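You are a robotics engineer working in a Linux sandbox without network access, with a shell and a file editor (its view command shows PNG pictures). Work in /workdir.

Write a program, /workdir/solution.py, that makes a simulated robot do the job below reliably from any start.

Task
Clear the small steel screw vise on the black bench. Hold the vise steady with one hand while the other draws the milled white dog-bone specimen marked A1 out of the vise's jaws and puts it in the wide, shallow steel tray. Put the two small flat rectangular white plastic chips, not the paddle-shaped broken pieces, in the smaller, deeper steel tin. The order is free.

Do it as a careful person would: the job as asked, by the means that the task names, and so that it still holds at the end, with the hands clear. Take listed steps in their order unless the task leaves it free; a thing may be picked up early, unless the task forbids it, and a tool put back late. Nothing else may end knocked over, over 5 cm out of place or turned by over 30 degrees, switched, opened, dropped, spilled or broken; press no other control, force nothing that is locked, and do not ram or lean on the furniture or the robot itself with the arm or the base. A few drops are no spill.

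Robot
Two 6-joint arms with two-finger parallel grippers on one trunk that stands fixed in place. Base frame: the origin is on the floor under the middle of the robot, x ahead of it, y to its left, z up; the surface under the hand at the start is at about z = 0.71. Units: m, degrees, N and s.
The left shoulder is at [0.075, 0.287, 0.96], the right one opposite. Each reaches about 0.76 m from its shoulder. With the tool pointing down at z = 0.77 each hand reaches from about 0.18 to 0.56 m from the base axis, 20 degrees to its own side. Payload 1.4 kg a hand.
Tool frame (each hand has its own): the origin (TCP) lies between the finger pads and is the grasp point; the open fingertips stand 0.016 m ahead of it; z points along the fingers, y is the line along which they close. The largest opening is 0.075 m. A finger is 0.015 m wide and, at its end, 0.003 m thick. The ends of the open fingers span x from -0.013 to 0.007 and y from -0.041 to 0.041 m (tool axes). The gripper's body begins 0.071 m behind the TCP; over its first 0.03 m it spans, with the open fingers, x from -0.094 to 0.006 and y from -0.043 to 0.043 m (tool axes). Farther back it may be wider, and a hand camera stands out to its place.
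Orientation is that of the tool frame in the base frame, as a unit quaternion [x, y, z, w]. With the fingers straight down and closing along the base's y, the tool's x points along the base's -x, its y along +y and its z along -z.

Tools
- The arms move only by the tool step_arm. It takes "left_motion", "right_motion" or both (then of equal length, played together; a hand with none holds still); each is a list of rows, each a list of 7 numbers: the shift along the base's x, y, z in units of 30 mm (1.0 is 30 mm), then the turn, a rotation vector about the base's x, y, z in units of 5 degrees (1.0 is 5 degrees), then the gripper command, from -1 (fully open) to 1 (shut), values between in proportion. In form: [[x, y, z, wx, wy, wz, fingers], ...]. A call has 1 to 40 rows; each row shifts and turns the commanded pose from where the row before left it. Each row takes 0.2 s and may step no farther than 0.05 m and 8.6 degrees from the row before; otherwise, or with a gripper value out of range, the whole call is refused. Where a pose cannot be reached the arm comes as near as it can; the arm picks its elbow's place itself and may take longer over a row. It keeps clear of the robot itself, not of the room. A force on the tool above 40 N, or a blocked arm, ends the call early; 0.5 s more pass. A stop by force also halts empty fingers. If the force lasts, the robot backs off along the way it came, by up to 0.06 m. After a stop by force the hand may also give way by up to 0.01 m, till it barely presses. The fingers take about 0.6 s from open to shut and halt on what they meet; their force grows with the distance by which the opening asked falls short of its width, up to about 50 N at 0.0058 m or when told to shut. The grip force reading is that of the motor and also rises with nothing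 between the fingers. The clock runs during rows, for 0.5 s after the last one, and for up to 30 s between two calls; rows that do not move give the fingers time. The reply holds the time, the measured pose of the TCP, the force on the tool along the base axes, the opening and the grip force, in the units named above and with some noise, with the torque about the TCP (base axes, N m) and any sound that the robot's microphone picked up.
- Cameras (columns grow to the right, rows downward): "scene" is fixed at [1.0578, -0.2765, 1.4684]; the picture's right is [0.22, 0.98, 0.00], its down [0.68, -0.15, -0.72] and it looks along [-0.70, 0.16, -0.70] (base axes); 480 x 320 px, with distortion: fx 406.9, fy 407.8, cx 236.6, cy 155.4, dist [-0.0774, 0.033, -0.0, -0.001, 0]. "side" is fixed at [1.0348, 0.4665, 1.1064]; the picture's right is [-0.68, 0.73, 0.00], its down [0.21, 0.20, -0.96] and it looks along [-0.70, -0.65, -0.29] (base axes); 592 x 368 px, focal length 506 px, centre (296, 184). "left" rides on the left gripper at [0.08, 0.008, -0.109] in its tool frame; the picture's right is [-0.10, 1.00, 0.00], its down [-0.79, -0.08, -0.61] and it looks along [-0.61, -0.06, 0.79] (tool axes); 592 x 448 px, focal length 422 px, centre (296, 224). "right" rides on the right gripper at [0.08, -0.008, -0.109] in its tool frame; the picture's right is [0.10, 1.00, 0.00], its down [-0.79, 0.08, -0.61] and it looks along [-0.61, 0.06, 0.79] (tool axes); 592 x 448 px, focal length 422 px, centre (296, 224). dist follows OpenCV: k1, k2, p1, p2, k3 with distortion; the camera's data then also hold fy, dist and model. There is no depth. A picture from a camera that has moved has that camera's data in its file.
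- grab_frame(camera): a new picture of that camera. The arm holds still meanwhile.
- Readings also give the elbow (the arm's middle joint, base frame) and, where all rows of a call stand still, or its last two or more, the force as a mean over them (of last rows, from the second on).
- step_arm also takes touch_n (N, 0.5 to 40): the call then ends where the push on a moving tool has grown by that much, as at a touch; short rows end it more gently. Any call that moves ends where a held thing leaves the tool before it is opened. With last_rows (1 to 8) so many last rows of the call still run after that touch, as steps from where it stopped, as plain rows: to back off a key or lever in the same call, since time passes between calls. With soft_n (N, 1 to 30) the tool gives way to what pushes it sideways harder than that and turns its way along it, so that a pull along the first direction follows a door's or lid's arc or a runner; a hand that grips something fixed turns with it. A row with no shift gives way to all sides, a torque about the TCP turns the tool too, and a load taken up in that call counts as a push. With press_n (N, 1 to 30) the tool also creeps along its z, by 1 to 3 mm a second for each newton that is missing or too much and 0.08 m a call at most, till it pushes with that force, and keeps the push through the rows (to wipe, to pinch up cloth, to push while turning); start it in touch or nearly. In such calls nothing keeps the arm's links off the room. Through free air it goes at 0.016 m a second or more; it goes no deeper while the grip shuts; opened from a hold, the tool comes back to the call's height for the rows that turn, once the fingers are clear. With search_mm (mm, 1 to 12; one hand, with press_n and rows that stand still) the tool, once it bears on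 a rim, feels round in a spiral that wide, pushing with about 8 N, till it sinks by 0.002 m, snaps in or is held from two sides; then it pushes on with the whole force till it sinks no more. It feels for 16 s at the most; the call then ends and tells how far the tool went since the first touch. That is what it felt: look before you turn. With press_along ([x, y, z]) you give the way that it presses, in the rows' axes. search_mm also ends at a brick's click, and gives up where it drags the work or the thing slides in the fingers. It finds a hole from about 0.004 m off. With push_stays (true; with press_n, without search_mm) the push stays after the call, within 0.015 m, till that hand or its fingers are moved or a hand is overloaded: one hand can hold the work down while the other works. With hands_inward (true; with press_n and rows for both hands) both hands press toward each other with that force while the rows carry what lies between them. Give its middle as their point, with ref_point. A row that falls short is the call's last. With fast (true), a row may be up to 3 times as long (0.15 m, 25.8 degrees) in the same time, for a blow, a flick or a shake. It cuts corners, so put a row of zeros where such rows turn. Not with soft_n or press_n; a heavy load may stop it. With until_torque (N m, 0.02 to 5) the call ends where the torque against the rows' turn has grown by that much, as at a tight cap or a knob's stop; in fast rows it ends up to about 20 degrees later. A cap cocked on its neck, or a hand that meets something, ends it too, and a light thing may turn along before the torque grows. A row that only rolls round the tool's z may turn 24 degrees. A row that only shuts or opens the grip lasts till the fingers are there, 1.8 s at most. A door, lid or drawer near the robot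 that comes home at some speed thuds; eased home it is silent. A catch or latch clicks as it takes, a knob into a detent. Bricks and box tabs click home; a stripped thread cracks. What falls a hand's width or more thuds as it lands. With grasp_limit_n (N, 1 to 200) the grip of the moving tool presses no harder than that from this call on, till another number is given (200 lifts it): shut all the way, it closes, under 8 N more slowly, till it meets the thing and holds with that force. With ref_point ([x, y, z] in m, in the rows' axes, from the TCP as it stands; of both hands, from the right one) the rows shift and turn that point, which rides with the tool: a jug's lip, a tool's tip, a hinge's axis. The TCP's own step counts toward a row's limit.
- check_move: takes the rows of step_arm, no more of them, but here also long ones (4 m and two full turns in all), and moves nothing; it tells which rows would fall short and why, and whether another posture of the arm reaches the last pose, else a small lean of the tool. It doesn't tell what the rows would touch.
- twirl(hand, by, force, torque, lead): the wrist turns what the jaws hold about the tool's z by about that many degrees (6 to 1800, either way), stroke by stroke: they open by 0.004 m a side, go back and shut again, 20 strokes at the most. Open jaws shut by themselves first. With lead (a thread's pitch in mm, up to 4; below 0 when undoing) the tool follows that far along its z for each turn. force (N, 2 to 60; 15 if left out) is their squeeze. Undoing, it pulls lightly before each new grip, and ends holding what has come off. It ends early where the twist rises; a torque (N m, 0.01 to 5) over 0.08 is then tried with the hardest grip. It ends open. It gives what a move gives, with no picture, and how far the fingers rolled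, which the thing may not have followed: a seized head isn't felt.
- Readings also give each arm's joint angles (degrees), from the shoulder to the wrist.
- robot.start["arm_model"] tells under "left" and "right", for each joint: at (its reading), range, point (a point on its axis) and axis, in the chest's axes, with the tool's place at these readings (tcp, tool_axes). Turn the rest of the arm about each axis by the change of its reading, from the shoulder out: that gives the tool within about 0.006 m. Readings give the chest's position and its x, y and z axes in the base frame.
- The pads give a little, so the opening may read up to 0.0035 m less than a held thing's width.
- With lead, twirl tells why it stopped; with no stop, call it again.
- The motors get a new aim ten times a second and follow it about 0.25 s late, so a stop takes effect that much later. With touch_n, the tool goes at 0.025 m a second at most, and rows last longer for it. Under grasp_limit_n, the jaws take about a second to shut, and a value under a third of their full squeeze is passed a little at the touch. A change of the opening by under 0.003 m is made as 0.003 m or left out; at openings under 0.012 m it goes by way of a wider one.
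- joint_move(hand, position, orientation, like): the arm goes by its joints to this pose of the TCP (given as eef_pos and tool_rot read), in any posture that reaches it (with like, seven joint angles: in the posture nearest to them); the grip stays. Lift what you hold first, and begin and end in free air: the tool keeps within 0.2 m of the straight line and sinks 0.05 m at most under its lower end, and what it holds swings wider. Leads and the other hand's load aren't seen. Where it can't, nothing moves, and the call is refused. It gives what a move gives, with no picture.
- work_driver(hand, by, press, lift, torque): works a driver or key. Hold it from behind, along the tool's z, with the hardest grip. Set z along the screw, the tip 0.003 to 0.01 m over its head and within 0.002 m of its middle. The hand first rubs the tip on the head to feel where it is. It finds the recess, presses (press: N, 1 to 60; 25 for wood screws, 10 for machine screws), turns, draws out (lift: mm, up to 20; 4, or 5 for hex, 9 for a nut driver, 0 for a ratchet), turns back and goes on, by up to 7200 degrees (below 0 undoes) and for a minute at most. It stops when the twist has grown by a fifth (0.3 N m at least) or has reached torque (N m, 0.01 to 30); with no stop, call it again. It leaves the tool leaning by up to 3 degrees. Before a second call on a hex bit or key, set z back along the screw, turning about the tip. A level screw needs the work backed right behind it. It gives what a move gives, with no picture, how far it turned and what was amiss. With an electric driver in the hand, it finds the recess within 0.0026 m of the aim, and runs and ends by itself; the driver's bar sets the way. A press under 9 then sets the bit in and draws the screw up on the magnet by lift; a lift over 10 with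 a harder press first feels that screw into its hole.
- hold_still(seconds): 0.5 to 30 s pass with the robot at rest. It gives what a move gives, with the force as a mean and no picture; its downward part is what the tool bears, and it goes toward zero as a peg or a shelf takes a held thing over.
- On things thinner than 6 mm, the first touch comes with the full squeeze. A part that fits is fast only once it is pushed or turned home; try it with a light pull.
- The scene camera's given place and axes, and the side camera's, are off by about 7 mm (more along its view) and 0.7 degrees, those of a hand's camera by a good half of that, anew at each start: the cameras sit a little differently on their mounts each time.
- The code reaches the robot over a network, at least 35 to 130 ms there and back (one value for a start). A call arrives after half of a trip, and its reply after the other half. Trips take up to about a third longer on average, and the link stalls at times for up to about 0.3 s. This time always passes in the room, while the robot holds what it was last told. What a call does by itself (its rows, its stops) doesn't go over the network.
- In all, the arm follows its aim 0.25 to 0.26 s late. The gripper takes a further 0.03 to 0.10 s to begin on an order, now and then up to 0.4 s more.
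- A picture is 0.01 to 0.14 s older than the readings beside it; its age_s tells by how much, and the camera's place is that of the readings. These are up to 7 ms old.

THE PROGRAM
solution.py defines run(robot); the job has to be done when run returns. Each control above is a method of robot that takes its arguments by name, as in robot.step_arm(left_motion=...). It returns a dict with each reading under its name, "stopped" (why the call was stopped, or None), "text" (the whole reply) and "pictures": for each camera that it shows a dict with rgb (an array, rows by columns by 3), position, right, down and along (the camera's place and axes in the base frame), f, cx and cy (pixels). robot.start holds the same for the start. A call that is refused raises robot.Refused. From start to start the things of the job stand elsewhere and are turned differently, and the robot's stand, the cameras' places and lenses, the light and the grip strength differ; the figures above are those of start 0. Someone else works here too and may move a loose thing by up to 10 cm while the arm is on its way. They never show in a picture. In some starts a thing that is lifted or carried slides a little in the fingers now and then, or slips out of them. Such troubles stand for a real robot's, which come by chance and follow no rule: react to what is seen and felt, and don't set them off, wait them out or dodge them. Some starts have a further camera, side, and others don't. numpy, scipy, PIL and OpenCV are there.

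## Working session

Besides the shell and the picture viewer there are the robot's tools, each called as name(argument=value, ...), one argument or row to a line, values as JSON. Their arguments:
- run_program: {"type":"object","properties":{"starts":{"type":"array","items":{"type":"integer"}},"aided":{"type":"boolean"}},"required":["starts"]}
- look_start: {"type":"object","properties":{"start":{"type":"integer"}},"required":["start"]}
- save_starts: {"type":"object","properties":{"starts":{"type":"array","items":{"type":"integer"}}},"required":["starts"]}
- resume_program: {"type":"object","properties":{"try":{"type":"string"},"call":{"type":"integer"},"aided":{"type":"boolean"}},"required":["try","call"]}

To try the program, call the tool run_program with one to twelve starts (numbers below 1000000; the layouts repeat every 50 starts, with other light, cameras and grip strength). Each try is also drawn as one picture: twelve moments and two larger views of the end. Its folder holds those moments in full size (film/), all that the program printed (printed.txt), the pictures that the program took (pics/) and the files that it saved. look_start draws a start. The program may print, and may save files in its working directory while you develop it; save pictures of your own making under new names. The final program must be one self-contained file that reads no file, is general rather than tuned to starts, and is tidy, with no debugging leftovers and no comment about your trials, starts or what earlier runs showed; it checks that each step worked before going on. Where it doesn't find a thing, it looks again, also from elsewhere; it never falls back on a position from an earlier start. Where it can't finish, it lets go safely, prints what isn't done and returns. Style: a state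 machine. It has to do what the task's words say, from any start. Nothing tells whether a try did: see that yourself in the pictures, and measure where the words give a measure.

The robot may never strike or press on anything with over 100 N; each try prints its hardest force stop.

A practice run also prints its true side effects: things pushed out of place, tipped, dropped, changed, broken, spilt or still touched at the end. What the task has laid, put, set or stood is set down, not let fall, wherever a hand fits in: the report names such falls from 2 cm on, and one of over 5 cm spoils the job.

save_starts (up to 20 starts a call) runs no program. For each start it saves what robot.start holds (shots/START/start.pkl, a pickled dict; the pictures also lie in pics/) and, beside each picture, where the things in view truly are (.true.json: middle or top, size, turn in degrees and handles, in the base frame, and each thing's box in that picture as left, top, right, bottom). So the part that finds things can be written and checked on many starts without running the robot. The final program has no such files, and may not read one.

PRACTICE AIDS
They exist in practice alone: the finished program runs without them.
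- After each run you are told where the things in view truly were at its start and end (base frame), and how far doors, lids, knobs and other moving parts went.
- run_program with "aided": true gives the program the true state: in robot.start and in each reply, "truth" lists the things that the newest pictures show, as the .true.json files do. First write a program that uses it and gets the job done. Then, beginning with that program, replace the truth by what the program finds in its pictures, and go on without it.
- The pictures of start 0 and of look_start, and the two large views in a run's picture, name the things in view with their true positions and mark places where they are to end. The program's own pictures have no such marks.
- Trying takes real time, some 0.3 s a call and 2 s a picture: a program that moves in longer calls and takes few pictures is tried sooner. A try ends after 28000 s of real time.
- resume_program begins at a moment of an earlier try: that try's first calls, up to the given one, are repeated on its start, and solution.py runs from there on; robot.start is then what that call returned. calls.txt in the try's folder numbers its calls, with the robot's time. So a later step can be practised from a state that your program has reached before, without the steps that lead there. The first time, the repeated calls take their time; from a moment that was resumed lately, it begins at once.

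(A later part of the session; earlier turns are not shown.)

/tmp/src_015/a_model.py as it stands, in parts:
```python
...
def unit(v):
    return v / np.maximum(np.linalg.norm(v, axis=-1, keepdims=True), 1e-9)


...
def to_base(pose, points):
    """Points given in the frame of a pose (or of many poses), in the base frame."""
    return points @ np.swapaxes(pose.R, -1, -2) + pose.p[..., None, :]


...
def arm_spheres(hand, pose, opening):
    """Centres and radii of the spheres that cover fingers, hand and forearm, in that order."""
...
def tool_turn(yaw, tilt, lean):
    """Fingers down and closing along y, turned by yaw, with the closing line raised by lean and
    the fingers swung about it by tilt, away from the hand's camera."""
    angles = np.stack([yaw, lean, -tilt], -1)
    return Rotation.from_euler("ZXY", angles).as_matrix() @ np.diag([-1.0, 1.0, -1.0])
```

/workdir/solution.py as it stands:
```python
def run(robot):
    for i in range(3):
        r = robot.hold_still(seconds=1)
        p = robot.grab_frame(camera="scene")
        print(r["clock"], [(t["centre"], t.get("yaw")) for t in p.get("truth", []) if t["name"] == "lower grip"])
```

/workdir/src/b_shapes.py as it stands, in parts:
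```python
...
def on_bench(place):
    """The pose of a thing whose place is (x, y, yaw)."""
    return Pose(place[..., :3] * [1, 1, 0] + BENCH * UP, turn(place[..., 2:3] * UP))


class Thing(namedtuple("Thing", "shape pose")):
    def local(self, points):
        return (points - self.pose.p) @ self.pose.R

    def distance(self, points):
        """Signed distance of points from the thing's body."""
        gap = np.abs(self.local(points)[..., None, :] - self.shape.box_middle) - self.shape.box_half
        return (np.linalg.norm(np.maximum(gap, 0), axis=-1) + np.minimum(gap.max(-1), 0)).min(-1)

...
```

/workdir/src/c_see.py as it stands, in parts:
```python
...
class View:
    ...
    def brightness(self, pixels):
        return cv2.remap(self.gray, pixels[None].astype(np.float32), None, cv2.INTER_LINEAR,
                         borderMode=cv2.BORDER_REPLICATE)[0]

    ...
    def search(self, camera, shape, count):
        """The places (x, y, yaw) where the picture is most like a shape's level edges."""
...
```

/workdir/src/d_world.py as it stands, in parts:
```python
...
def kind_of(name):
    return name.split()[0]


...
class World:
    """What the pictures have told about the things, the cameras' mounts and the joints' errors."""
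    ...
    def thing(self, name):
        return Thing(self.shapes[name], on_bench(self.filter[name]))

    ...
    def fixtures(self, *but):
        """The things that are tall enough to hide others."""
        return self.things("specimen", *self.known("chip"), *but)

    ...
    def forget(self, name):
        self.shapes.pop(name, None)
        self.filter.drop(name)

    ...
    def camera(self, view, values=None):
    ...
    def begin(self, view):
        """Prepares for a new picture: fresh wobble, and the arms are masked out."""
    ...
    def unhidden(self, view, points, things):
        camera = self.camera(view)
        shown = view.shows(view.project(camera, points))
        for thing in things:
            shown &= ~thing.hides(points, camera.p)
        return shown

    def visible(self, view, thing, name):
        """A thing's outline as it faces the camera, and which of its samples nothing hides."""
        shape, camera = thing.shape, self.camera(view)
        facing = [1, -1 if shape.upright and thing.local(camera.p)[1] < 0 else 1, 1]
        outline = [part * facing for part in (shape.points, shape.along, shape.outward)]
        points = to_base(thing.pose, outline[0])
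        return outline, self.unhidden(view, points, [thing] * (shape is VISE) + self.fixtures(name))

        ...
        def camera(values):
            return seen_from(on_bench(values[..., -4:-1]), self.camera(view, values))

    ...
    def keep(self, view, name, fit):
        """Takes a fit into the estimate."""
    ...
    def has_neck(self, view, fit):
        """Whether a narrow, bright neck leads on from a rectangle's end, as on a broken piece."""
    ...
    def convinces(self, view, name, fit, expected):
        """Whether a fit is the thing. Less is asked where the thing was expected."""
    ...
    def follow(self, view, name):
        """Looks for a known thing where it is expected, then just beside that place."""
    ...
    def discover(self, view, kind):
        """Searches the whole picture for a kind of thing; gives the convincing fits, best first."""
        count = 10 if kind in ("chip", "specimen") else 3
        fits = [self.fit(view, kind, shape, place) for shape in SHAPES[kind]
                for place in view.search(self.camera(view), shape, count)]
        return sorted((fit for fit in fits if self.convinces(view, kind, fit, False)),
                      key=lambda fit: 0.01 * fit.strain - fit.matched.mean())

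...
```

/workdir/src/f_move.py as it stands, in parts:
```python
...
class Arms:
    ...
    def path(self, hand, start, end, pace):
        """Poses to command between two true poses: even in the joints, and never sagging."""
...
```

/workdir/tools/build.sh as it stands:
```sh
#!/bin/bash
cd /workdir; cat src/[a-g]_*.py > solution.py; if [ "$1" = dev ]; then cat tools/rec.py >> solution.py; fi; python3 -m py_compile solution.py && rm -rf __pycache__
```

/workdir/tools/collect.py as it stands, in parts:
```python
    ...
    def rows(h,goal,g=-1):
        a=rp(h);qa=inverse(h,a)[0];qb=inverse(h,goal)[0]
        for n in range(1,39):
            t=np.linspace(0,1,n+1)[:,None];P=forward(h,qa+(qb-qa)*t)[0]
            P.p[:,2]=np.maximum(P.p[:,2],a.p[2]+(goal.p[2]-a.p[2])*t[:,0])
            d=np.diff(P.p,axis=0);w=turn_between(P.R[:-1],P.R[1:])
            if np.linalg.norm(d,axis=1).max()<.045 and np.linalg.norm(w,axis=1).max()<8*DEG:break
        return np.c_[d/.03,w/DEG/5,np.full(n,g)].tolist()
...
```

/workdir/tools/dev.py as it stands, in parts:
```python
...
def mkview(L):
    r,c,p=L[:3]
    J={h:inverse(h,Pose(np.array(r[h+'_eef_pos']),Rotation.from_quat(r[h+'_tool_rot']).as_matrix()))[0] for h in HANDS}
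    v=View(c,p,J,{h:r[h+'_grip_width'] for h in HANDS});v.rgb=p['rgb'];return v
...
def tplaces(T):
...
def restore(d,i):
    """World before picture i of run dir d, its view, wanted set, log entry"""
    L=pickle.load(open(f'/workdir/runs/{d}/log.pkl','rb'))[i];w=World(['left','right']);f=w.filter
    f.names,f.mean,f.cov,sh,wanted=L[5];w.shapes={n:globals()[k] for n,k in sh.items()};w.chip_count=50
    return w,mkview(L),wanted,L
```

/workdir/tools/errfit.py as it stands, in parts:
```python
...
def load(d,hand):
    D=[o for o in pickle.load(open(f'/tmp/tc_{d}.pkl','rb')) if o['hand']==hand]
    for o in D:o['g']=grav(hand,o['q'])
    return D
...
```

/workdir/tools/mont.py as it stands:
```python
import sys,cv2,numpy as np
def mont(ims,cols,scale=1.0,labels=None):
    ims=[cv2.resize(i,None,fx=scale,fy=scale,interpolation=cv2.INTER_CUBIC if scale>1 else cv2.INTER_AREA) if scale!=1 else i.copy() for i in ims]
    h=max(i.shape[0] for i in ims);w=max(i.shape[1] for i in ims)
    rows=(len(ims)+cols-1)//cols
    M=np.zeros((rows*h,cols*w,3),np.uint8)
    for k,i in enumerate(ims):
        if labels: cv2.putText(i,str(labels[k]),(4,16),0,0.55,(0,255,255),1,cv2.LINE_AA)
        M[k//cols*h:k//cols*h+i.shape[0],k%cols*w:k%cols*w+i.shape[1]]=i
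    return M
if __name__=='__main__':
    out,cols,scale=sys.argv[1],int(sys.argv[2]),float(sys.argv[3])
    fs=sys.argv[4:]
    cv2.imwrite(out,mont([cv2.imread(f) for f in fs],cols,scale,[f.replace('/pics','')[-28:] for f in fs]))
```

```bash
cd /workdir; sed -n 296,334p src/d_world.py; cat tools/rec.py tools/sum.py; cat tools/dev.py; ls runs | tail -30; cat tools/chiptest.py
```

```text
        pixels = view.project(camera, points)
        shown = view.shows(pixels) & (unit(camera.p - points)[:, 2] > 0.6)
        dark = view.brightness(pixels) < 0.55 * np.percentile(view.gray, 99.5)
        self.bare.flat[shown] = dark[shown]

    def room(self, points):
        """How far the bench is known to be bare all round points."""
        room = cv2.distanceTransform(np.pad(self.bare, 1), cv2.DIST_L2, 5) * GRID_STEP
        cells = np.round((points[..., :2] - WORK_AREA[0]) / GRID_STEP).astype(int) + 1
        return room[tuple(np.moveaxis(np.clip(cells, 0, np.array(room.shape) - 1), -1, 0))]

    def observe(self, view, kinds):
        """Updates the things of some kinds from a hand's picture; gives the names of those it shows."""
        self.begin(view)
        seen = set()
        for name in [kind for kind in ("tray", "vise", "tin", "specimen") if kind in kinds]:
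            if name in self.shapes and self.follow(view, name):
                seen.add(name)
                continue
            for fit in self.discover(view, name)[:1]:
                self.keep(view, name, fit)
                seen.add(name)
        for name in [name for name in self.shapes if name not in seen and kind_of(name) in kinds]:
            if self.follow(view, name):
                seen.add(name)
            elif self.in_plain_view(view, name):
                self.forget(name)
        for place in [fit.place for fit in self.discover(view, "chip")]:
            near = [name for name in self.known("chip") if np.linalg.norm((self.filter[name] - place)[:2]) < 0.017]
            self.chip_count += not near
            name = (near + [f"chip {self.chip_count}"])[0]
            fit = self.fit(view, name, CHIP, place)
            if fit and name not in seen:
                self.keep(view, name, fit)
                seen.add(name)
        self.note_bare(view)
        return seen




# ---- dev recorder
import pickle,time,traceback,functools
np.set_printoptions(precision=3,suppress=True,linewidth=220)
_F=open('dev.txt','w');_LOG=[];_IM=[];_S={'clock':0,'n':0}
def _p(*a):print(*a,file=_F,flush=True)
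_KIND={'lower grip':'vise','steel sample tray':'tray','scrap tin':'tin','plastic offcut':'chip','dog-bone specimen':'specimen'}
def _tp(T):
    out=[]
    for t in T or []:
        k=_KIND.get(t['name'])
        if not k:continue
        c=np.array(t['centre'][:2]);y=t['yaw']*DEG
        if k=='vise':y+=np.pi/2
        if k=='specimen':
            o=[u for u in T if u['name']=='specimen half']
            if o:d=np.array(o[0]['centre'][:2])-c;y=np.arctan2(d[1],d[0]);c=c+d/2
            else:y=y+np.pi/2 if t['tilt']>45 else y+np.pi;c=c+.025*heading(np.array(y))[:2]
        out.append((k,np.r_[c,y]))
    return out
def _d(P):
    a=Rotation.from_matrix(P.R@np.diag([-1.,1,-1])).as_euler('ZXY')/DEG
    return '(%.0f %.0f %.1f y%.0f l%.0f t%.0f)'%(P.p[0]*1e3,P.p[1]*1e3,(P.p[2]-BENCH)*1e3,a[0],a[1],-a[2])
class _Rec:
    def __init__(s,robot):s.robot=robot;s.start=robot.start;s.Refused=robot.Refused;s.r=robot.start
    def step_arm(s,**k):
        r=s.r=s.robot.step_arm(**k);_S['n']+=1;_S['clock']=r['clock'];A=_S['job'].arms;old=A.reading;A.reading=r
        for h in HANDS:
            if h+'_motion' in k:
                m=np.array(k[h+'_motion']);_p('      #%d %.0fs %s n%d d%s -> %s w%.1f g%.0f F%s'%(_S['n'],r['clock'],h[0],len(m),np.round(m[:,:3].sum(0)*30,1),_d(A.pose(h)),r[h+'_grip_width']*1e3,r[h+'_gripper_force'],np.round(r[h+'_contact_force'])),r['stopped'] or '',r.get('sound') or '')
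        A.reading=old
        return r
    def grab_frame(s,camera):
        r=s.robot.grab_frame(camera=camera);_S['n']+=1;_S['pic']=r['pictures'][camera];_S['truth']=r.get('truth')
        _LOG.append(({k:v for k,v in s.r.items() if k not in('pictures','truth','arm_model')},camera,r['pictures'][camera],r.get('truth'),_S['n']));return r
    def __getattr__(s,n):return getattr(s.robot,n)
def _wrap(cls,name,after):
    f=getattr(cls,name)
    @functools.wraps(f)
    def g(self,*a,**k):
        t=time.time();r=f(self,*a,**k);after(self,r,a,time.time()-t);return r
    setattr(cls,name,g)
def _obs(w,seen,a,t):
    v=a[0];TP=_tp(_S['truth']);out=''
    for n in w.shapes:
        e=[(w.filter[n]-p) for k,p in TP if k==kind_of(n)];tag=n+{LYING:'L',CLAMPED:'C'}.get(w.shapes[n],'')
        if n in seen:
            out+=' '+tag+'[%.0f %.0f %.0f]'%(*w.filter[n][:2]*1e3,w.filter[n][2]/DEG)
            if n in _S['pred']:out+='i%.0f'%(1e3*np.linalg.norm((seen_from(w.camera(v),w.thing(n).pose).p-_S['pred'][n])[:2]))
            if e:e=min(e,key=lambda e:np.hypot(*e[:2]));out+='e(%.0f %.0f %.0f)'%(e[0]*1e3,e[1]*1e3,wrap(e[2],w.shapes[n].period)/DEG)
        else:out+=' -'+tag
    _p('   PIC %d #%d %s%s  %.1fs'%(len(_LOG)-1,_S['n'],v.name,out,t))
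    im=np.ascontiguousarray(_S['pic']['rgb'][...,::-1]).copy();cam=w.camera(v)
    for n in w.shapes:
        th=w.thing(n);o,sh=w.visible(v,th,n)
        for u in v.project(cam,to_base(th.pose,o[0]))[sh]:cv2.circle(im,(int(u[0]*8),int(u[1]*8)),7,(0,220,0) if n in seen else (0,0,255),-1,cv2.LINE_AA,3)
    cv2.putText(im,'%d %s #%d'%(len(_LOG)-1,v.name,_S['n']),(4,22),0,.8,(0,255,255),2);cv2.imwrite('o%02d.jpg'%(len(_LOG)-1),im)
_o=World.observe
def _observe(w,v,wanted):
    _LOG[-1]+=((w.filter.names.copy(),w.filter.mean.copy(),w.filter.cov.copy(),{n:[k for k in'VISE TRAY TIN CHIP STANDING LYING CLAMPED'.split() if globals()[k] is s][0] for n,s in w.shapes.items()},set(wanted)),)
    w.filter.reset('wobble',WOBBLE_SIGMA);_S['pred']={n:seen_from(w.camera(v),w.thing(n).pose).p for n in w.shapes};return _o(w,v,wanted)
World.observe=_observe
_wrap(World,'observe',_obs)
_wrap(World,'leads',lambda w,r,a,t:_p('   LEADS',a[0].name,a[1],np.round(r,3).tolist()))
def _sig(P,hand,name,pose):
    w=P.world;name=name if name in w.shapes else 'vise';i=w.filter.index(hand+' joints',name);q=inverse(hand,pose)[0]
    def f(x):return seen_from(on_bench(w.filter[name]+x[6:]),forward(hand,q+x[:6])[0]).p
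    J=np.array([(f(1e-5*e)-f(0*e))/1e-5 for e in np.eye(9)]).T
    return 's%.1f/%.1f/%.1f'%tuple(1e3*np.sqrt(np.diag(J@w.filter.cov[np.ix_(i,i)]@J.T)))
_wrap(World,'calibrate',lambda w,r,a,t:_p('   CAL',a[0].name,r,w.filter[a[0].name][:3]*1e3))
for _n in('grip','hold','setdown','drag'):
    _wrap(Planner,_n,lambda P,g,a,t,n=_n:_p('   PLAN',n,a[0],a[1] if n!='hold' else '',_d(g.pose),_sig(P,a[0],a[1] if n!='hold' else 'vise',g.pose),'w%s o%.0f c%.1f sp%.0f %.1fs'%(round(g.width*1e3) if n!='drag' else np.round(g.pull[:2]*1e3),g.opening*1e3,g.cost,inverse(a[0],g.pose)[1]*1e3,t)))
def _state(n):
    f=getattr(Job,n)
    @functools.wraps(f)
    def g(self):
        _p('STATE',n,self.name,self.hand,'#%d'%_S['n'])
        try:return f(self)
        except Setback as e:_p('SETBACK',e);raise
    setattr(Job,n,g)
for _n in 'calibrate choose locate assign hold_vise take put put_back hand_over let_go recover finish drag inspect'.split():
    if hasattr(Job,_n):_state(_n)
def run(robot):
    job=_S['job']=Job(_Rec(robot))
    try:job.run()
    except Exception:_p(traceback.format_exc());print('CRASH',traceback.format_exc()[-300:])
    finally:pickle.dump(_LOG,open('log.pkl','wb'))
import sys,re,glob
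full='-p' in sys.argv
for pat in [a for a in sys.argv[1:] if a[0]!='-']:
  for d in sorted(glob.glob(f'/workdir/runs/{pat}')):
    L=open(d+'/dev.txt').read().split('\n');out=[];last='';pics=0
    for i,l in enumerate(L):
        s=l.strip()
        if s.startswith('STATE'):
            t=s.split()
            if t[1] in('hold_vise','take','put','put_back','hand_over','drag','finish'):out.append('\n  '*(t[1]!='put')+f'{t[1]} {t[2][:4]}{t[-2][0]}{t[-1]}')
        elif s.startswith('SETBACK'):out.append('!!'+s[8:].replace('a move was stopped: ','').replace('; the commanded pose is now the measured one','')[:110]+'!!')
        elif s.startswith('CAL') and 'False' in s:out.append('CALFAIL')
        elif s.startswith('PIC'):
            t=s.split();pics+=1
            if full:out.append('\n      '+re.sub(r' -\w+( \d+)?','',re.sub(r'\[.*?\]','',s)).replace(') ',')|') if 0 else '\n      '+re.sub(r' -[a-z]+L?( \d+)?','',re.sub(r'\[.*?\]','',s)))
            else:out.append('p'+t[1]+t[3][0].upper()+''.join((m[0] if m!='tin' else 'n')+(k if k and int(k)>3 else '') for m,k in re.findall(r' (tray|tin|vise|specimen|chip)(?:L|C| \d+)?\[[^\]]*\](?:i(\d+))?',s)))
        elif s.startswith('PLAN'):last=s
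        elif s.startswith('#') and ' n3 d[0. 0. 0.]' in s and re.search(r' g(\d+)',s) and int(re.search(r' g(\d+)',s).group(1))>8:
            if not out[-1].startswith('('):
                a=[float(x) for x in re.findall(r'-?[\d.]+',last[last.index('('):])[:3]];b=[float(x) for x in re.findall(r'-?[\d.]+',s[s.index('('):])[:3]]
                out.append(last[last.index('('):last.rindex(' ')]+' d(%.0f %.0f %.0f)'%tuple(y-x for x,y in zip(a,b))+s[s.index(')')+1:s.index(' F[')])
        elif 'Traceback' in s:out.append('\n'.join(L[i:]));break
    print(d.split('/')[-1],' '.join(out))
import sys,pickle,glob,time;sys.path.insert(0,'/workdir/tools')
exec(''.join(open(f).read() for f in sorted(glob.glob('/workdir/src/[a-y]_*.py'))))
from mont import mont
np.set_printoptions(precision=3,suppress=True,linewidth=220)
def mkview(L):
    r,c,p=L[:3]
    J={h:inverse(h,Pose(np.array(r[h+'_eef_pos']),Rotation.from_quat(r[h+'_tool_rot']).as_matrix()))[0] for h in HANDS}
    v=View(c,p,J,{h:r[h+'_grip_width'] for h in HANDS});v.rgb=p['rgb'];return v
KIND={'lower grip':'vise','steel sample tray':'tray','scrap tin':'tin','plastic offcut':'chip','dog-bone specimen':'specimen'}
def tplaces(T):
    out=[]
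    for t in T or []:
        k=KIND.get(t['name'])
        if not k:continue
        c=np.array(t['centre'][:2]);y=t['yaw']*DEG
        if k=='vise':y+=np.pi/2
        if k=='specimen':
            o=[u for u in T if u['name']=='specimen half']
            if o:d=np.array(o[0]['centre'][:2])-c;y=np.arctan2(d[1],d[0]);c=c+d/2
            else:y=y+np.pi/2 if t['tilt']>45 else y+np.pi;c=c+.025*heading(np.array(y))[:2]
        out.append((k,np.r_[c,y]))
    return out
def canvas(v):
    im=cv2.cvtColor(np.clip(v.gray,0,255).astype(np.uint8),cv2.COLOR_GRAY2BGR);im[v.free==0,0]=110;return im
def drawfit(im,w,v,f,label=''):
    cam=w.camera(v,f.mean);th=Thing(f.shape,on_bench(f.mean[-4:-1]));o,_=w.visible(v,th,'')
    U=v.project(cam,to_base(th.pose,o[0]))
    for u,s,m in zip(U,f.shown,f.matched):
        if s:cv2.circle(im,(int(u[0]*8),int(u[1]*8)),9,(0,220,0) if m else (0,0,255),-1,cv2.LINE_AA,3)
    if label:cv2.putText(im,label,tuple(int(a) for a in U.mean(0)),0,.45,(0,255,255),1,cv2.LINE_AA)
def restore(d,i):
    """World before picture i of run dir d, its view, wanted set, log entry"""
    L=pickle.load(open(f'/workdir/runs/{d}/log.pkl','rb'))[i];w=World(['left','right']);f=w.filter
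    f.names,f.mean,f.cov,sh,wanted=L[5];w.shapes={n:globals()[k] for n,k in sh.items()};w.chip_count=50
    return w,mkview(L),wanted,L
007_start11
007_start15
007_start2
007_start20
007_start24
007_start25
007_start3
007_start5
007_start8
008_start1
009_start2
010_start0
010_start1
010_start3
010_start4
011_start4
012_start4
013_start4
014_start4
015_start21
015_start23
015_start25
015_start3
016_start21
016_start23
016_start25
016_start3
017_start1
018_start3
019_start1
exec(open('/workdir/tools/plantest.py').read().split("if __name__")[0])
for s in map(int,sys.argv[1:]):
    w=world_of(s);P=Planner(w);V=w.filter['vise'];P.crowded_from=V[0]+.1;w.forget('specimen')
    out=f'{s} V{np.round(V[:2]*1e3)}'
    for n in w.chips():
        c=w.filter[n];g=P.grip('left',n);out+=f' | ({c[0]*1e3:.0f},{c[1]*1e3:.0f}) rel({(c[0]-V[0])*1e3:.0f},{(c[1]-V[1])*1e3:.0f},{wrap(c[2],np.pi)/DEG:.0f})'
        out+=' c%.1f'%g.cost if g.cost<2 else ' L '+desc(g)+' R '+desc(P.grip('right',n))
    print(out,flush=True)
```

```bash
cd /workdir; tools/build.sh dev; ls runs/016_start3 runs/016_start3/* | head -60
```

```text
runs/016_start3/calls.txt
runs/016_start3/dev.txt
runs/016_start3/film.png
runs/016_start3/log.pkl
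runs/016_start3/o03.jpg
runs/016_start3/o04.jpg
runs/016_start3/o05.jpg
runs/016_start3/o06.jpg
runs/016_start3/o07.jpg
runs/016_start3/o08.jpg
runs/016_start3/o09.jpg
runs/016_start3/o100.jpg
runs/016_start3/o101.jpg
runs/016_start3/o102.jpg
runs/016_start3/o103.jpg
runs/016_start3/o104.jpg
runs/016_start3/o105.jpg
runs/016_start3/o106.jpg
runs/016_start3/o12.jpg
runs/016_start3/o13.jpg
runs/016_start3/o14.jpg
runs/016_start3/o15.jpg
runs/016_start3/o16.jpg
runs/016_start3/o17.jpg
runs/016_start3/o18.jpg
runs/016_start3/o19.jpg
runs/016_start3/o20.jpg
runs/016_start3/o21.jpg
runs/016_start3/o22.jpg
runs/016_start3/o23.jpg
runs/016_start3/o24.jpg
runs/016_start3/o25.jpg
runs/016_start3/o26.jpg
runs/016_start3/o27.jpg
runs/016_start3/o28.jpg
runs/016_start3/o29.jpg
runs/016_start3/o30.jpg
runs/016_start3/o31.jpg
runs/016_start3/o32.jpg
runs/016_start3/o33.jpg
runs/016_start3/o34.jpg
runs/016_start3/o35.jpg
runs/016_start3/o36.jpg
runs/016_start3/o37.jpg
runs/016_start3/o38.jpg
runs/016_start3/o39.jpg
runs/016_start3/o40.jpg
runs/016_start3/o41.jpg
runs/016_start3/o42.jpg
runs/016_start3/o43.jpg
runs/016_start3/o44.jpg
runs/016_start3/o45.jpg
runs/016_start3/o46.jpg
runs/016_start3/o47.jpg
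runs/016_start3/o48.jpg
runs/016_start3/o49.jpg
runs/016_start3/o50.jpg
runs/016_start3/o51.jpg
runs/016_start3/o52.jpg
runs/016_start3/o53.jpg
```

View /workdir/start0/pics/000_side.png

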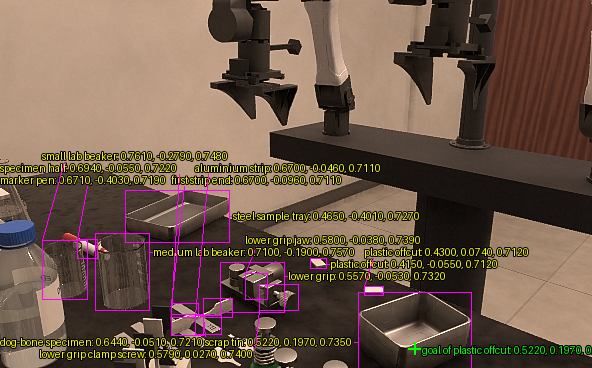

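```bash
cd /workdir; python3 tools/sum.py '016_start3'; ls runs/016_start3 | grep -v '^o'; cat runs/016_start3/printed.txt
```

```text
016_start3 p3Ln p4Ln p5Ln6 p6Lnv p7Lv11c p8Lvc p9Lv p12Rt p13Rt p14Rv22c26t p15Rt p16Rn7v5c5 p17Rnvcs p18Rvcs 
  hold_vise specr#36 p19Lv4s4c (583 95 38.7 y92 l-0 t-42) s1.2/1.2/1.2 w30 o50 c4.7 sp24 d(-1 0 -1) w30.2 g21 
  take specr#49 p20Rvs (633 37 22.7 y9 l12 t47) s1.4/1.2/1.2 w2 o22 c3.7 sp21 d(0 -1 -2) w1.6 g28 put specr#64 p21Rn8v7t4 
  take chipl#86 p22Lcc (587 172 16.3 y-62 l0 t23) s1.2/1.1/1.2 w18 o38 c0.4 sp29 d(3 -1 1) w17.0 g18 put chipl#105 p23Ln4 
  take chipl#122 p24L p25Lvc (602 124 15.7 y39 l0 t31) s1.3/1.4/1.4 w18 o38 c5.7 sp13 d(3 2 2) w19.4 g17 !!the left hand's fingers did not close on the chip!! p26Lv p27Lv p28Lv p29Lv p30Lv p31L p32Lv p33Lnv4 p34Lvt p35Lv p36Ln p37Lvt4 p38Lv4 p39Lnv p40L p41Lv p42Ln p43Lvt p44Ln p45Ln p46Lv p47Lv p48Lvt p49Lt7 p50Lvt8 p51Lnv p52Lvt p53Lvt p54Lnvt p55Lt4 p56L p57Rv p58Ln4 p59Rt p60Ln5 p61Rt p62R p63Rt p64Rt p65R p66Rt6 p67Rt p68L p69R p70Ln p71Rv6t4 p72Ln p73Rt p74Rt p75Rt p76Rvt p77Rv4t p78Rt p79Rvt p80Lv p81R p82Lnv p83Rvt p84Lnv p85Rvt p86R p87Rt p88Rt p89R p90R p91Rt !!no chip was found!! p92Lv4t p93Lv p94Lvt p95Lv p96Lv p97L p98Lv p99Lnv4 p100Lvt5 p101Lv p102Lnc 
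  drag chipl#320 p103Lc p104Lv53c 
  take chipl#341 p105Lvc (561 144 16.2 y-35 l0 t14) s1.2/1.3/1.1 w30 o50 c0.5 sp28 d(2 -2 0) w29.1 g17 put chipl#359 p106Ln4 
  finish chipl#376
calls.txt
dev.txt
film
film.png
log.pkl
pics
printed.txt
solution.py
Setback: the left hand's fingers did not close on the chip.
Setback: no chip was found.
```

```bash
cd /workdir; python3 tools/mont.py v/a.png 3 0.9 runs/016_start3/o{24,25,26,27,28,102}.jpg; grep -n "take chip\|STATE take" runs/016_start3/dev.txt | head; sed -n '/#122/,/#142/p' runs/016_start3/dev.txt | cut -c1-170
```

```text
58:STATE take specimen right #49
108:STATE take chip 1 left #86
157:STATE take chip 2 left #122
400:STATE take chip 4 left #341
      #122 219s l n5 d[ 2.1  0.5 58.5] -> (457 344 136.5 y47 l0 t27) w29.6 g0 F[-4. -0. -3.]  
STATE choose chip 1 left #122
STATE locate chip 1 left #122
STATE assign chip 1 left #122
   PLAN grip left chip 2 (602 125 15.7 y39 l0 t31) s1.5/1.4/1.4 w18 o38 c5.9 sp13 0.3s
   PLAN drag left chip 2 (607 133 23.2 y-35 l-13 t33) s1.5/1.3/1.3 w[-53.  22.] o0 c2.8 sp36 1.6s
STATE take chip 2 left #122
   PLAN grip left chip 2 (602 125 15.7 y39 l0 t31) s1.5/1.4/1.4 w18 o38 c5.9 sp13 0.3s
      #123 224s l n11 d[ 147.1 -214.1   -2.8] -> (603 125 146.5 y39 l-1 t32) w37.7 g0 F[-4.  1.  1.]  
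      #124 226s l n7 d[ -1.7   0.3 -80.6] -> (604 125 64.0 y39 l0 t31) w37.7 g0 F[-4.  3.  0.]  
      #125 227s l n3 d[-1.6  0.1  1.8] -> (598 127 51.5 y39 l1 t31) w37.7 g0 F[ 6. -3. -1.]  
   PIC 24 #126 left -tin -vise -tray -chip 2  0.3s
      #127 229s l n3 d[ 0.1 -0.  20. ] -> (596 128 67.4 y39 l2 t31) w37.7 g0 F[ 1. -1. -3.]  
      #128 230s l n4 d[ 1.5 -0.6 40. ] -> (602 127 116.6 y39 l0 t31) w37.7 g0 F[ 4. -2. -2.]  
      #129 232s l n2 d[-6.5  1.7 17.5] -> (596 128 139.4 y39 l1 t31) w37.7 g0 F[-2.  0. -0.]  
      #130 235s l n13 d[-60.2  41.6   1.1] -> (535 170 132.0 y-26 l-10 t18) w74.7 g0 F[ 7. -1. -1.]  
   PIC 25 #131 left -tin vise[559 38 -1]i2e(2 -9 -2) -tray chip 2[602 121 60]i2e(4 -10 -1)  0.3s
   PLAN grip left chip 2 (602 124 15.7 y39 l0 t31) s1.3/1.4/1.4 w18 o38 c5.7 sp13 0.3s
      #132 239s l n13 d[ 67.7 -43.3   0.7] -> (601 128 143.4 y38 l-0 t32) w37.7 g0 F[-4.  1.  0.]  
      #133 240s l n6 d[  0.9  -3.2 -77.6] -> (599 126 63.7 y39 l1 t31) w37.7 g0 F[-9.  5.  1.]  
      #134 242s l n3 d[ 3.2 -1.7  2. ] -> (607 123 67.4 y39 l-1 t32) w37.7 g0 F[ 2. -0.  0.]  
      #135 243s l n2 d[ -4.7   1.8 -14.9] -> (601 125 50.0 y39 l0 t31) w37.7 g0 F[-4.  2. -1.]  
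      #136 244s l n2 d[  1.1  -0.4 -13.7] -> (604 123 42.7 y39 l-1 t32) w37.7 g0 F[-4.  2.  2.]  
      #137 245s l n2 d[ -2.2   1.3 -10.7] -> (601 125 31.3 y39 l0 t31) w37.7 g0 F[-1.  0.  1.]  
      #138 246s l n2 d[ 0.9 -0.6 -6.2] -> (601 124 23.2 y39 l0 t31) w37.7 g0 F[-4.  1.  1.]  
      #139 247s l n2 d[ 1.7  0.  -4. ] -> (604 123 21.9 y39 l-0 t32) w37.7 g0 F[-10.   5.   3.]  
      #140 248s l n2 d[-1.4  1.5 -4. ] -> (604 125 19.5 y39 l-0 t32) w37.7 g0 F[-2.  2.  2.]  
      #141 249s l n2 d[-1.5 -0.1 -4. ] -> (603 124 17.9 y39 l0 t31) w37.7 g0 F[-3.  1.  4.]  
      #142 250s l n2 d[-0.6  0.3 -4. ] -> (603 124 17.7 y39 l0 t32) w37.7 g0 F[ 1. -0.  5.]  
```

View /workdir/v/a.png

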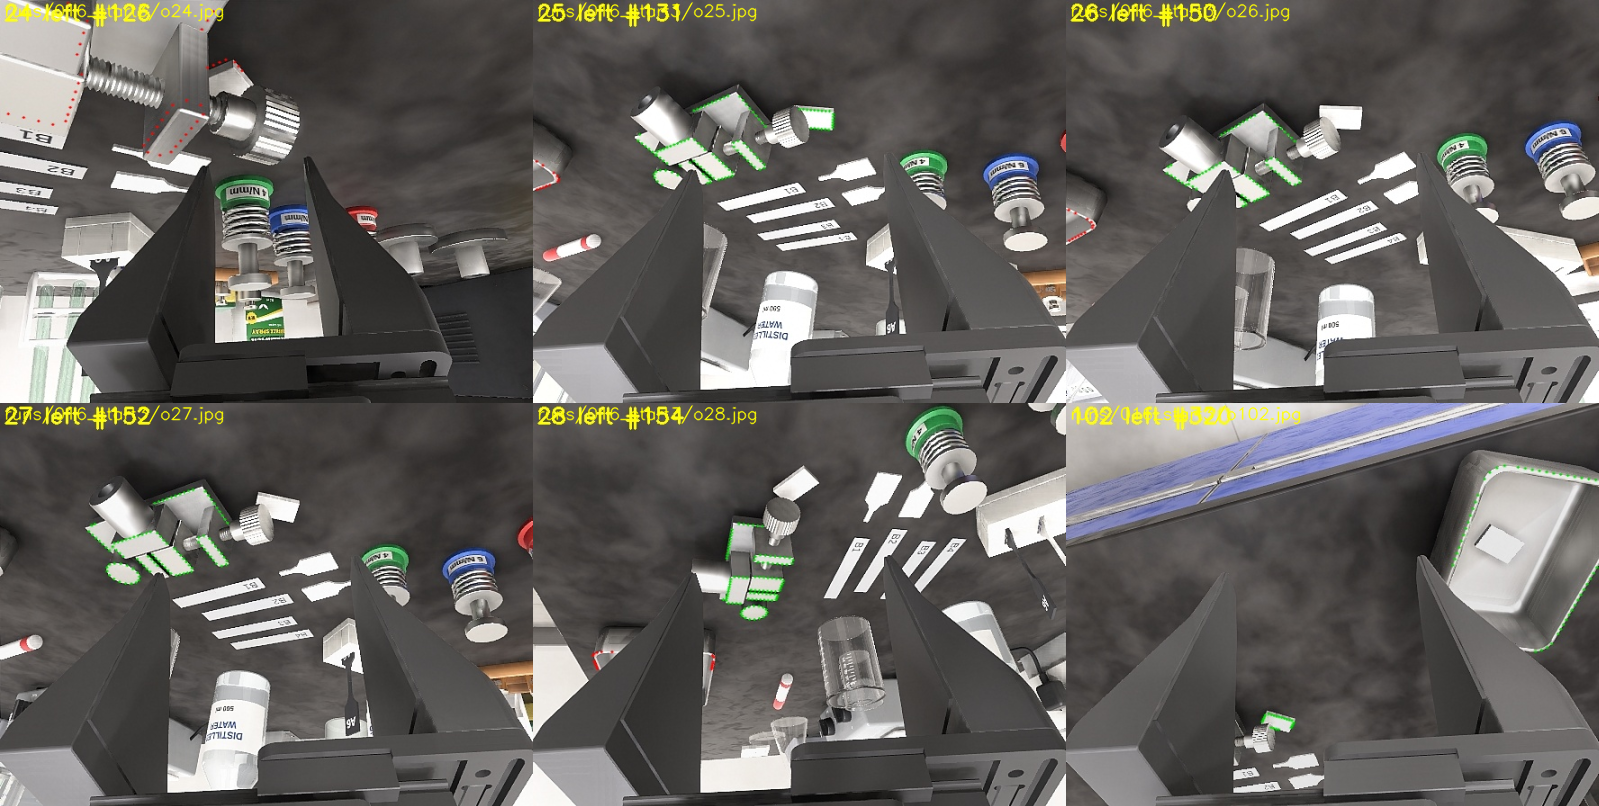

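```bash
cd /workdir; cat > tools/why.py <<'EOF'
exec(open('/workdir/tools/dev.py').read())
d=sys.argv[1]
for i in map(int,sys.argv[2:]):
    w,v,wanted,L=restore(d,i);w.begin(v)
    for n in ('tray','vise','tin'):
        if n in w.shapes:w.follow(v,n)
    T=[p for k,p in tplaces(L[3]) if k=='chip']
    print(i,'truth',np.round(T,3).tolist())
    for place in v.search(w.camera(v),CHIP,10):
        if not T or min(np.hypot(*(place-t)[:2]) for t in T)>.025:continue
        f=w.fit(v,'chip',CHIP,place)
        if f is None:print('  none');continue
        eye,pose=w.camera(v,f.mean).p,on_bench(f.place)
        shown=w.unhidden(v,to_base(pose,CHIP_FACE),w.fixtures());face=w.brightness(v,f,CHIP_FACE[shown])
        facing=CHIP.outward@pose.R.T@(eye-pose.p)>0
        around=CHIP.points+.003*CHIP.outward-.004*facing[:,None]*UP
        dark=w.brightness(v,f,around)<.6*np.median(face);sh=w.unhidden(v,to_base(pose,around),w.fixtures())
        print('  ',f.place,'score %.2f shown %.2f strain %.1f neck %s steep %.2f | faceshown %.2f'%(f.score,f.shown.mean(),f.strain,w.has_neck(v,f),unit(eye-pose.p)[2],shown.mean()),'dark',[round(dark[CHIP.side==s].mean(),2) for s in range(4)],'%.2f %.2f'%(dark.mean(),dark[sh].mean()),'p3 %.2f'%(np.percentile(face,3)/np.median(face)),'bloom %.2f'%(1e3*f.mean[-1]*np.linalg.norm(eye-pose.p)/v.f),w.convinces(v,'chip',f,False))
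EOF
python3 tools/why.py 016_start3 26 27 28 29 30 33 35 102
```

```text
26 truth [[0.595, 0.13, 0.908], [0.451, 0.35, 0.838]]
   [0.596 0.123 0.902] score 0.92 shown 0.75 strain 1.3 neck False steep 0.76 | faceshown 0.90 dark [np.float64(0.5), np.float64(1.0), np.float64(1.0), np.float64(1.0)] 0.84 0.96 p3 0.80 bloom 1.24 False
27 truth [[0.595, 0.13, 0.908], [0.451, 0.35, 0.838]]
   [0.597 0.123 0.892] score 0.76 shown 0.78 strain 1.0 neck False steep 0.77 | faceshown 0.87 dark [np.float64(0.5), np.float64(1.0), np.float64(1.0), np.float64(1.0)] 0.84 1.00 p3 0.83 bloom 1.20 False
28 truth [[0.595, 0.13, 0.908], [0.451, 0.35, 0.838]]
   [0.599 0.122 0.9  ] score 0.90 shown 0.97 strain 0.3 neck False steep 0.76 | faceshown 1.00 dark [np.float64(1.0), np.float64(1.0), np.float64(1.0), np.float64(1.0)] 1.00 1.00 p3 0.83 bloom 0.12 False
29 truth [[0.595, 0.13, 0.908], [0.451, 0.35, 0.838]]
   [0.598 0.121 0.897] score 0.87 shown 0.72 strain 1.0 neck False steep 0.80 | faceshown 0.79 dark [np.float64(0.5), np.float64(1.0), np.float64(1.0), np.float64(1.0)] 0.84 0.96 p3 0.90 bloom 1.21 False
30 truth [[0.595, 0.13, 0.908], [0.451, 0.35, 0.838]]
33 truth [[0.595, 0.13, 0.908], [0.451, 0.35, 0.838]]
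35 truth [[0.595, 0.13, 0.908], [0.451, 0.35, 0.838]]
102 truth [[0.595, 0.13, 0.908], [0.451, 0.35, 0.838]]
   [0.461 0.345 0.813] score 1.00 shown 1.00 strain 0.1 neck False steep 0.85 | faceshown 1.00 dark [np.float64(0.0), np.float64(0.0), np.float64(0.0), np.float64(0.0)] 0.00 0.00 p3 1.00 bloom 0.40 False
   [0.597 0.12  0.887] score 0.96 shown 0.84 strain 0.4 neck False steep 0.65 | faceshown 0.92 dark [np.float64(0.7), np.float64(1.0), np.float64(1.0), np.float64(1.0)] 0.91 1.00 p3 0.86 bloom 0.21 True
```

```bash
cd /workdir; cat > /tmp/t1.py <<'EOF'
exec(open('/workdir/tools/dev.py').read())
w,v,wanted,L=restore('016_start3',26)
V=w.thing('vise');print(w.filter['vise'])
for p in ([.602,.124,.7257],[.603,.124,.7277],[.605,.126,.7277]):
  P=Pose(np.array(p),tool_turn(39*DEG,31*DEG,0.))
  for o in (.038,.03,.018):
    c,r=arm_spheres('left',P,o);g=V.distance(c)-r;i=g[:FINGER_COUNT].argmin();print(p,o,'%.1f'%(g[i]*1e3),i,V.local(c[i])*1e3)
EOF
python3 /tmp/t1.py; sed -n '/#142/,/#150/p' runs/016_start3/dev.txt | cut -c1-170; cat tools/plantest.py | head -30; cat tools/regress.py
```

```text
[ 0.559  0.038 -0.01 ]
[0.602, 0.124, 0.7257] 0.038 3.4 11 [ 14.079 100.392  40.731]
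[0.602, 0.124, 0.7257] 0.03 0.3 11 [16.626 97.308 40.731]
[0.602, 0.124, 0.7257] 0.018 -4.3 11 [20.447 92.682 40.731]
[0.603, 0.124, 0.7277] 0.038 3.5 11 [ 15.079 100.402  42.731]
[0.603, 0.124, 0.7277] 0.03 0.5 11 [17.626 97.318 42.731]
[0.603, 0.124, 0.7277] 0.018 -4.0 11 [21.447 92.692 42.731]
[0.605, 0.126, 0.7277] 0.038 5.5 11 [ 17.059 102.421  42.731]
[0.605, 0.126, 0.7277] 0.03 2.5 11 [19.607 99.337 42.731]
[0.605, 0.126, 0.7277] 0.018 -2.1 11 [23.428 94.711 42.731]
      #142 250s l n2 d[-0.6  0.3 -4. ] -> (603 124 17.7 y39 l0 t32) w37.7 g0 F[ 1. -0.  5.]  
      #143 251s l n2 d[-0.6  0.1 -4. ] -> (603 125 17.9 y39 l0 t32) w37.8 g1 F[ 4. -2.  6.]  
      #144 253s l n3 d[0. 0. 0.] -> (605 126 17.7 y39 l0 t32) w19.4 g17 F[ 2. -1.  5.]  
SETBACK the left hand's fingers did not close on the chip
STATE recover chip 2 left #144
STATE let_go chip 2 left #144
      #145 255s l n3 d[0. 0. 0.] -> (605 127 18.9 y38 l0 t32) w32.2 g0 F[-0. -0. -0.]  
      #146 256s l n3 d[ 0. -0. 20.] -> (604 126 19.1 y39 l0 t32) w32.2 g0 F[ 5. -2. -1.]  
      #147 258s l n4 d[ 0.6  0.4 40. ] -> (600 127 52.7 y39 l1 t31) w32.2 g0 F[ 3. -1. -1.]  
      #148 260s l n6 d[ 1.5  0.9 80.7] -> (602 126 142.5 y39 l-0 t32) w32.2 g0 F[-2.  1.  0.]  
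STATE choose chip 2 left #148
STATE locate chip 2 left #148
      #149 263s l n13 d[-63.9  32.   -1.7] -> (537 160 129.5 y-32 l-3 t16) w74.7 g0 F[ 6. -1.  0.]  
   PIC 26 #150 left -tin vise[560 36 -2]i3e(2 -7 -0) -tray  0.2s
exec(open('/workdir/tools/dev.py').read())
cv2.setNumThreads(1);from tr import truth
def world_of(s):
    w=World(['left','right']);n=0
    seen=[]
    for k,p in tplaces(truth(s)):
        if any(k==kk and np.linalg.norm(p[:2]-pp[:2])<.01 for kk,pp in seen):continue
        seen.append((k,p));name=k
        if k=='chip':n+=1;name=f'chip {n}'
        w.shapes[name]=SHAPES[k][0] if not(k=='specimen' and s==5) else LYING
        w.filter.reset(name,[1e-3]*3,p)
    return w
def desc(g):
    if g is None:return 'NONE'
    R=g.pose.R;a=Rotation.from_matrix(R@np.diag([-1.,1,-1])).as_euler('ZXY')/DEG
    return f'c{g.cost:.1f} w{g.width*1e3:.0f} y{a[0]:.0f} l{a[1]:.0f} t{-a[2]:.0f}'
if __name__=='__main__':
  for s in map(int,sys.argv[1:]):
    w=world_of(s);P=Planner(w);t0=time.time();out=f'{s} V{w.filter["vise"][:2]}'
    P.crowded_from=w.filter['vise'][0]+.1
    for hand in('right','left'):
        h=P.hold(OTHER[hand]);o=arm_spheres(OTHER[hand],h.pose,h.opening);d=P.grip(hand,'specimen',o);a,r=arm_spheres(hand,d.pose,d.opening)
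        ap=min((np.linalg.norm(a[:,None]+l*UP-o[0],axis=2)-r-r[:,None]).min() for l in(0,.04,.09))
        out+=f' | {hand[0]} '+desc(d)+f' sp{inverse(hand,d.pose)[1]*1e3:.0f} hold '+desc(h)+f' ap{ap*1e3:.0f}'
        if d.cost<UNFIT:break
    print(out,round(time.time()-t0,1),flush=True);continue
    w.forget('specimen')
    for n in w.chips():
        g=P.grip('left',n);out+=f' | {n} '+desc(g)
        if g:
# replay every logged hand picture through observe from the logged prior; list wrong sightings
from dev import *
cv2.setNumThreads(1)
tot=Counter()
for d in sys.argv[1:]:
    LOG=pickle.load(open(f'/workdir/runs/{d}/log.pkl','rb'))
    for i,L in enumerate(LOG):
        if len(L)<6 or L[1] not in HANDS:continue
        if d=='015_start21' and i>110:break
        w=World(['left','right']);f=w.filter;f.names,f.mean,f.cov,sh,wanted=L[5];w.shapes={n:globals()[k] for n,k in sh.items()};w.chip_count=50
        TP=tplaces(L[3]);v=mkview(L)
        for n in list(w.shapes):
            if kind_of(n) in CONTAINER or (n=='tray' and w.filter[n][0]>.7):w.forget(n)
        seen=w.observe(v,wanted)
        for n in seen:
            e=min([np.linalg.norm(w.filter[n][:2]-p[:2]) for k,p in TP if k==kind_of(n)]+[9])
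            if e>.03 and not(n=='specimen' and e<.08):print(d,i,n,w.filter[n],w.shapes[n] is LYING,'%.0f'%(e*1e3))
            else:tot[kind_of(n)]+=1
print(tot)
```

```bash
cd /workdir; cat > tools/chipeval.py <<'EOF'
# chip discovery over logged pictures: hits, misses, false positives
from dev import *
import os
cv2.setNumThreads(1)
tot=Counter();rows=[]
for d in sorted(sum([glob.glob('/workdir/runs/'+p) for p in sys.argv[1:]],[])):
    if not os.path.exists(d+'/log.pkl'):continue
    LOG=pickle.load(open(d+'/log.pkl','rb'));d=d.split('/')[-1]
    for i,L in enumerate(LOG):
        if len(L)<6 or L[1] not in HANDS or not L[3]:continue
        if d=='015_start21' and i>60:break
        w=World(['left','right']);f=w.filter;f.names,f.mean,f.cov,sh,wanted=L[5];w.shapes={n:globals()[k] for n,k in sh.items()}
        TP=tplaces(L[3]);v=mkview(L);w.begin(v)
        for n in list(w.shapes):
            if kind_of(n) in CONTAINER or (n=='tray' and w.filter[n][0]>.7):w.forget(n)
        for n in ('tray','vise','tin'):
            if not(n in w.shapes and w.follow(v,n)):
                for fit in w.discover(v,n)[:1]:w.keep(v,n,fit)
        T=[p for k,p in TP if k=='chip'];tin=[p for k,p in TP if k=='tin']
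        F=w.discover(v,'chip');hit=set()
        for fit in F:
            e=[np.hypot(*(fit.place-p)[:2]) for p in T]+[9]
            if min(e)>.025:print('FALSE',d,i,fit.place,'%.2f'%fit.score);tot['false']+=1
            else:
                if np.argmin(e) not in hit:tot['hit']+=1;rows.append(1e3*fit.mean[-1]*np.linalg.norm(w.camera(v).p-on_bench(fit.place).p)/v.f)
                hit.add(np.argmin(e))
        for j,p in enumerate(T):
            if j in hit or any(np.hypot(*(p-t)[:2])<.06 for t in tin):continue
            th=Thing(CHIP,on_bench(p));s=w.camera(v).p-th.pose.p
            if w.visible(v,th,'')[1].mean()>.75 and unit(s)[2]>STEEP and np.linalg.norm(s)<.42:print('miss',d,i,p);tot['miss']+=1
print(tot,'bloom',np.percentile(rows,[0,5,50,95,100]))
EOF
cd tools; time python3 chipeval.py '015*' '016*' 2>&1 | tail -40
```

```text
miss 015_start21 13 [0.59  0.105 2.845]
miss 015_start21 57 [0.462 0.097 1.396]
miss 015_start25 11 [ 0.623 -0.011  0.733]
miss 015_start25 24 [ 0.62  -0.008  0.733]
miss 015_start25 33 [ 0.622 -0.009  0.733]
miss 015_start3 18 [0.598 0.131 1.065]
miss 016_start21 10 [0.59  0.105 2.845]
FALSE 016_start21 14 [ 0.664 -0.067  1.555] 1.00
miss 016_start23 10 [0.523 0.127 2.601]
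FALSE 016_start25 3 [0.517 0.207 0.104] 1.00
miss 016_start25 3 [0.505 0.185 0.087]
FALSE 016_start25 4 [0.52  0.213 0.131] 0.97
miss 016_start25 4 [0.505 0.185 0.087]
miss 016_start25 8 [ 0.624 -0.012  0.768]
miss 016_start3 25 [0.598 0.131 1.065]
miss 016_start3 26 [0.595 0.13  0.908]
miss 016_start3 27 [0.595 0.13  0.908]
miss 016_start3 28 [0.595 0.13  0.908]
miss 016_start3 29 [0.595 0.13  0.908]
miss 016_start3 30 [0.595 0.13  0.908]
miss 016_start3 31 [0.595 0.13  0.908]
miss 016_start3 36 [0.595 0.13  0.908]
miss 016_start3 45 [0.595 0.13  0.908]
miss 016_start3 47 [0.595 0.13  0.908]
miss 016_start3 48 [0.595 0.13  0.908]
miss 016_start3 92 [0.595 0.13  0.908]
miss 016_start3 93 [0.595 0.13  0.908]
miss 016_start3 94 [0.595 0.13  0.908]
miss 016_start3 95 [0.595 0.13  0.908]
miss 016_start3 96 [0.595 0.13  0.908]
miss 016_start3 97 [0.595 0.13  0.908]
miss 016_start3 100 [0.595 0.13  0.908]
Counter({'hit': 94, 'miss': 29, 'false': 3}) bloom [0.039 0.129 0.331 0.655 0.982]
real	1m16.424s
user	1m15.770s
sys	0m0.815s
```

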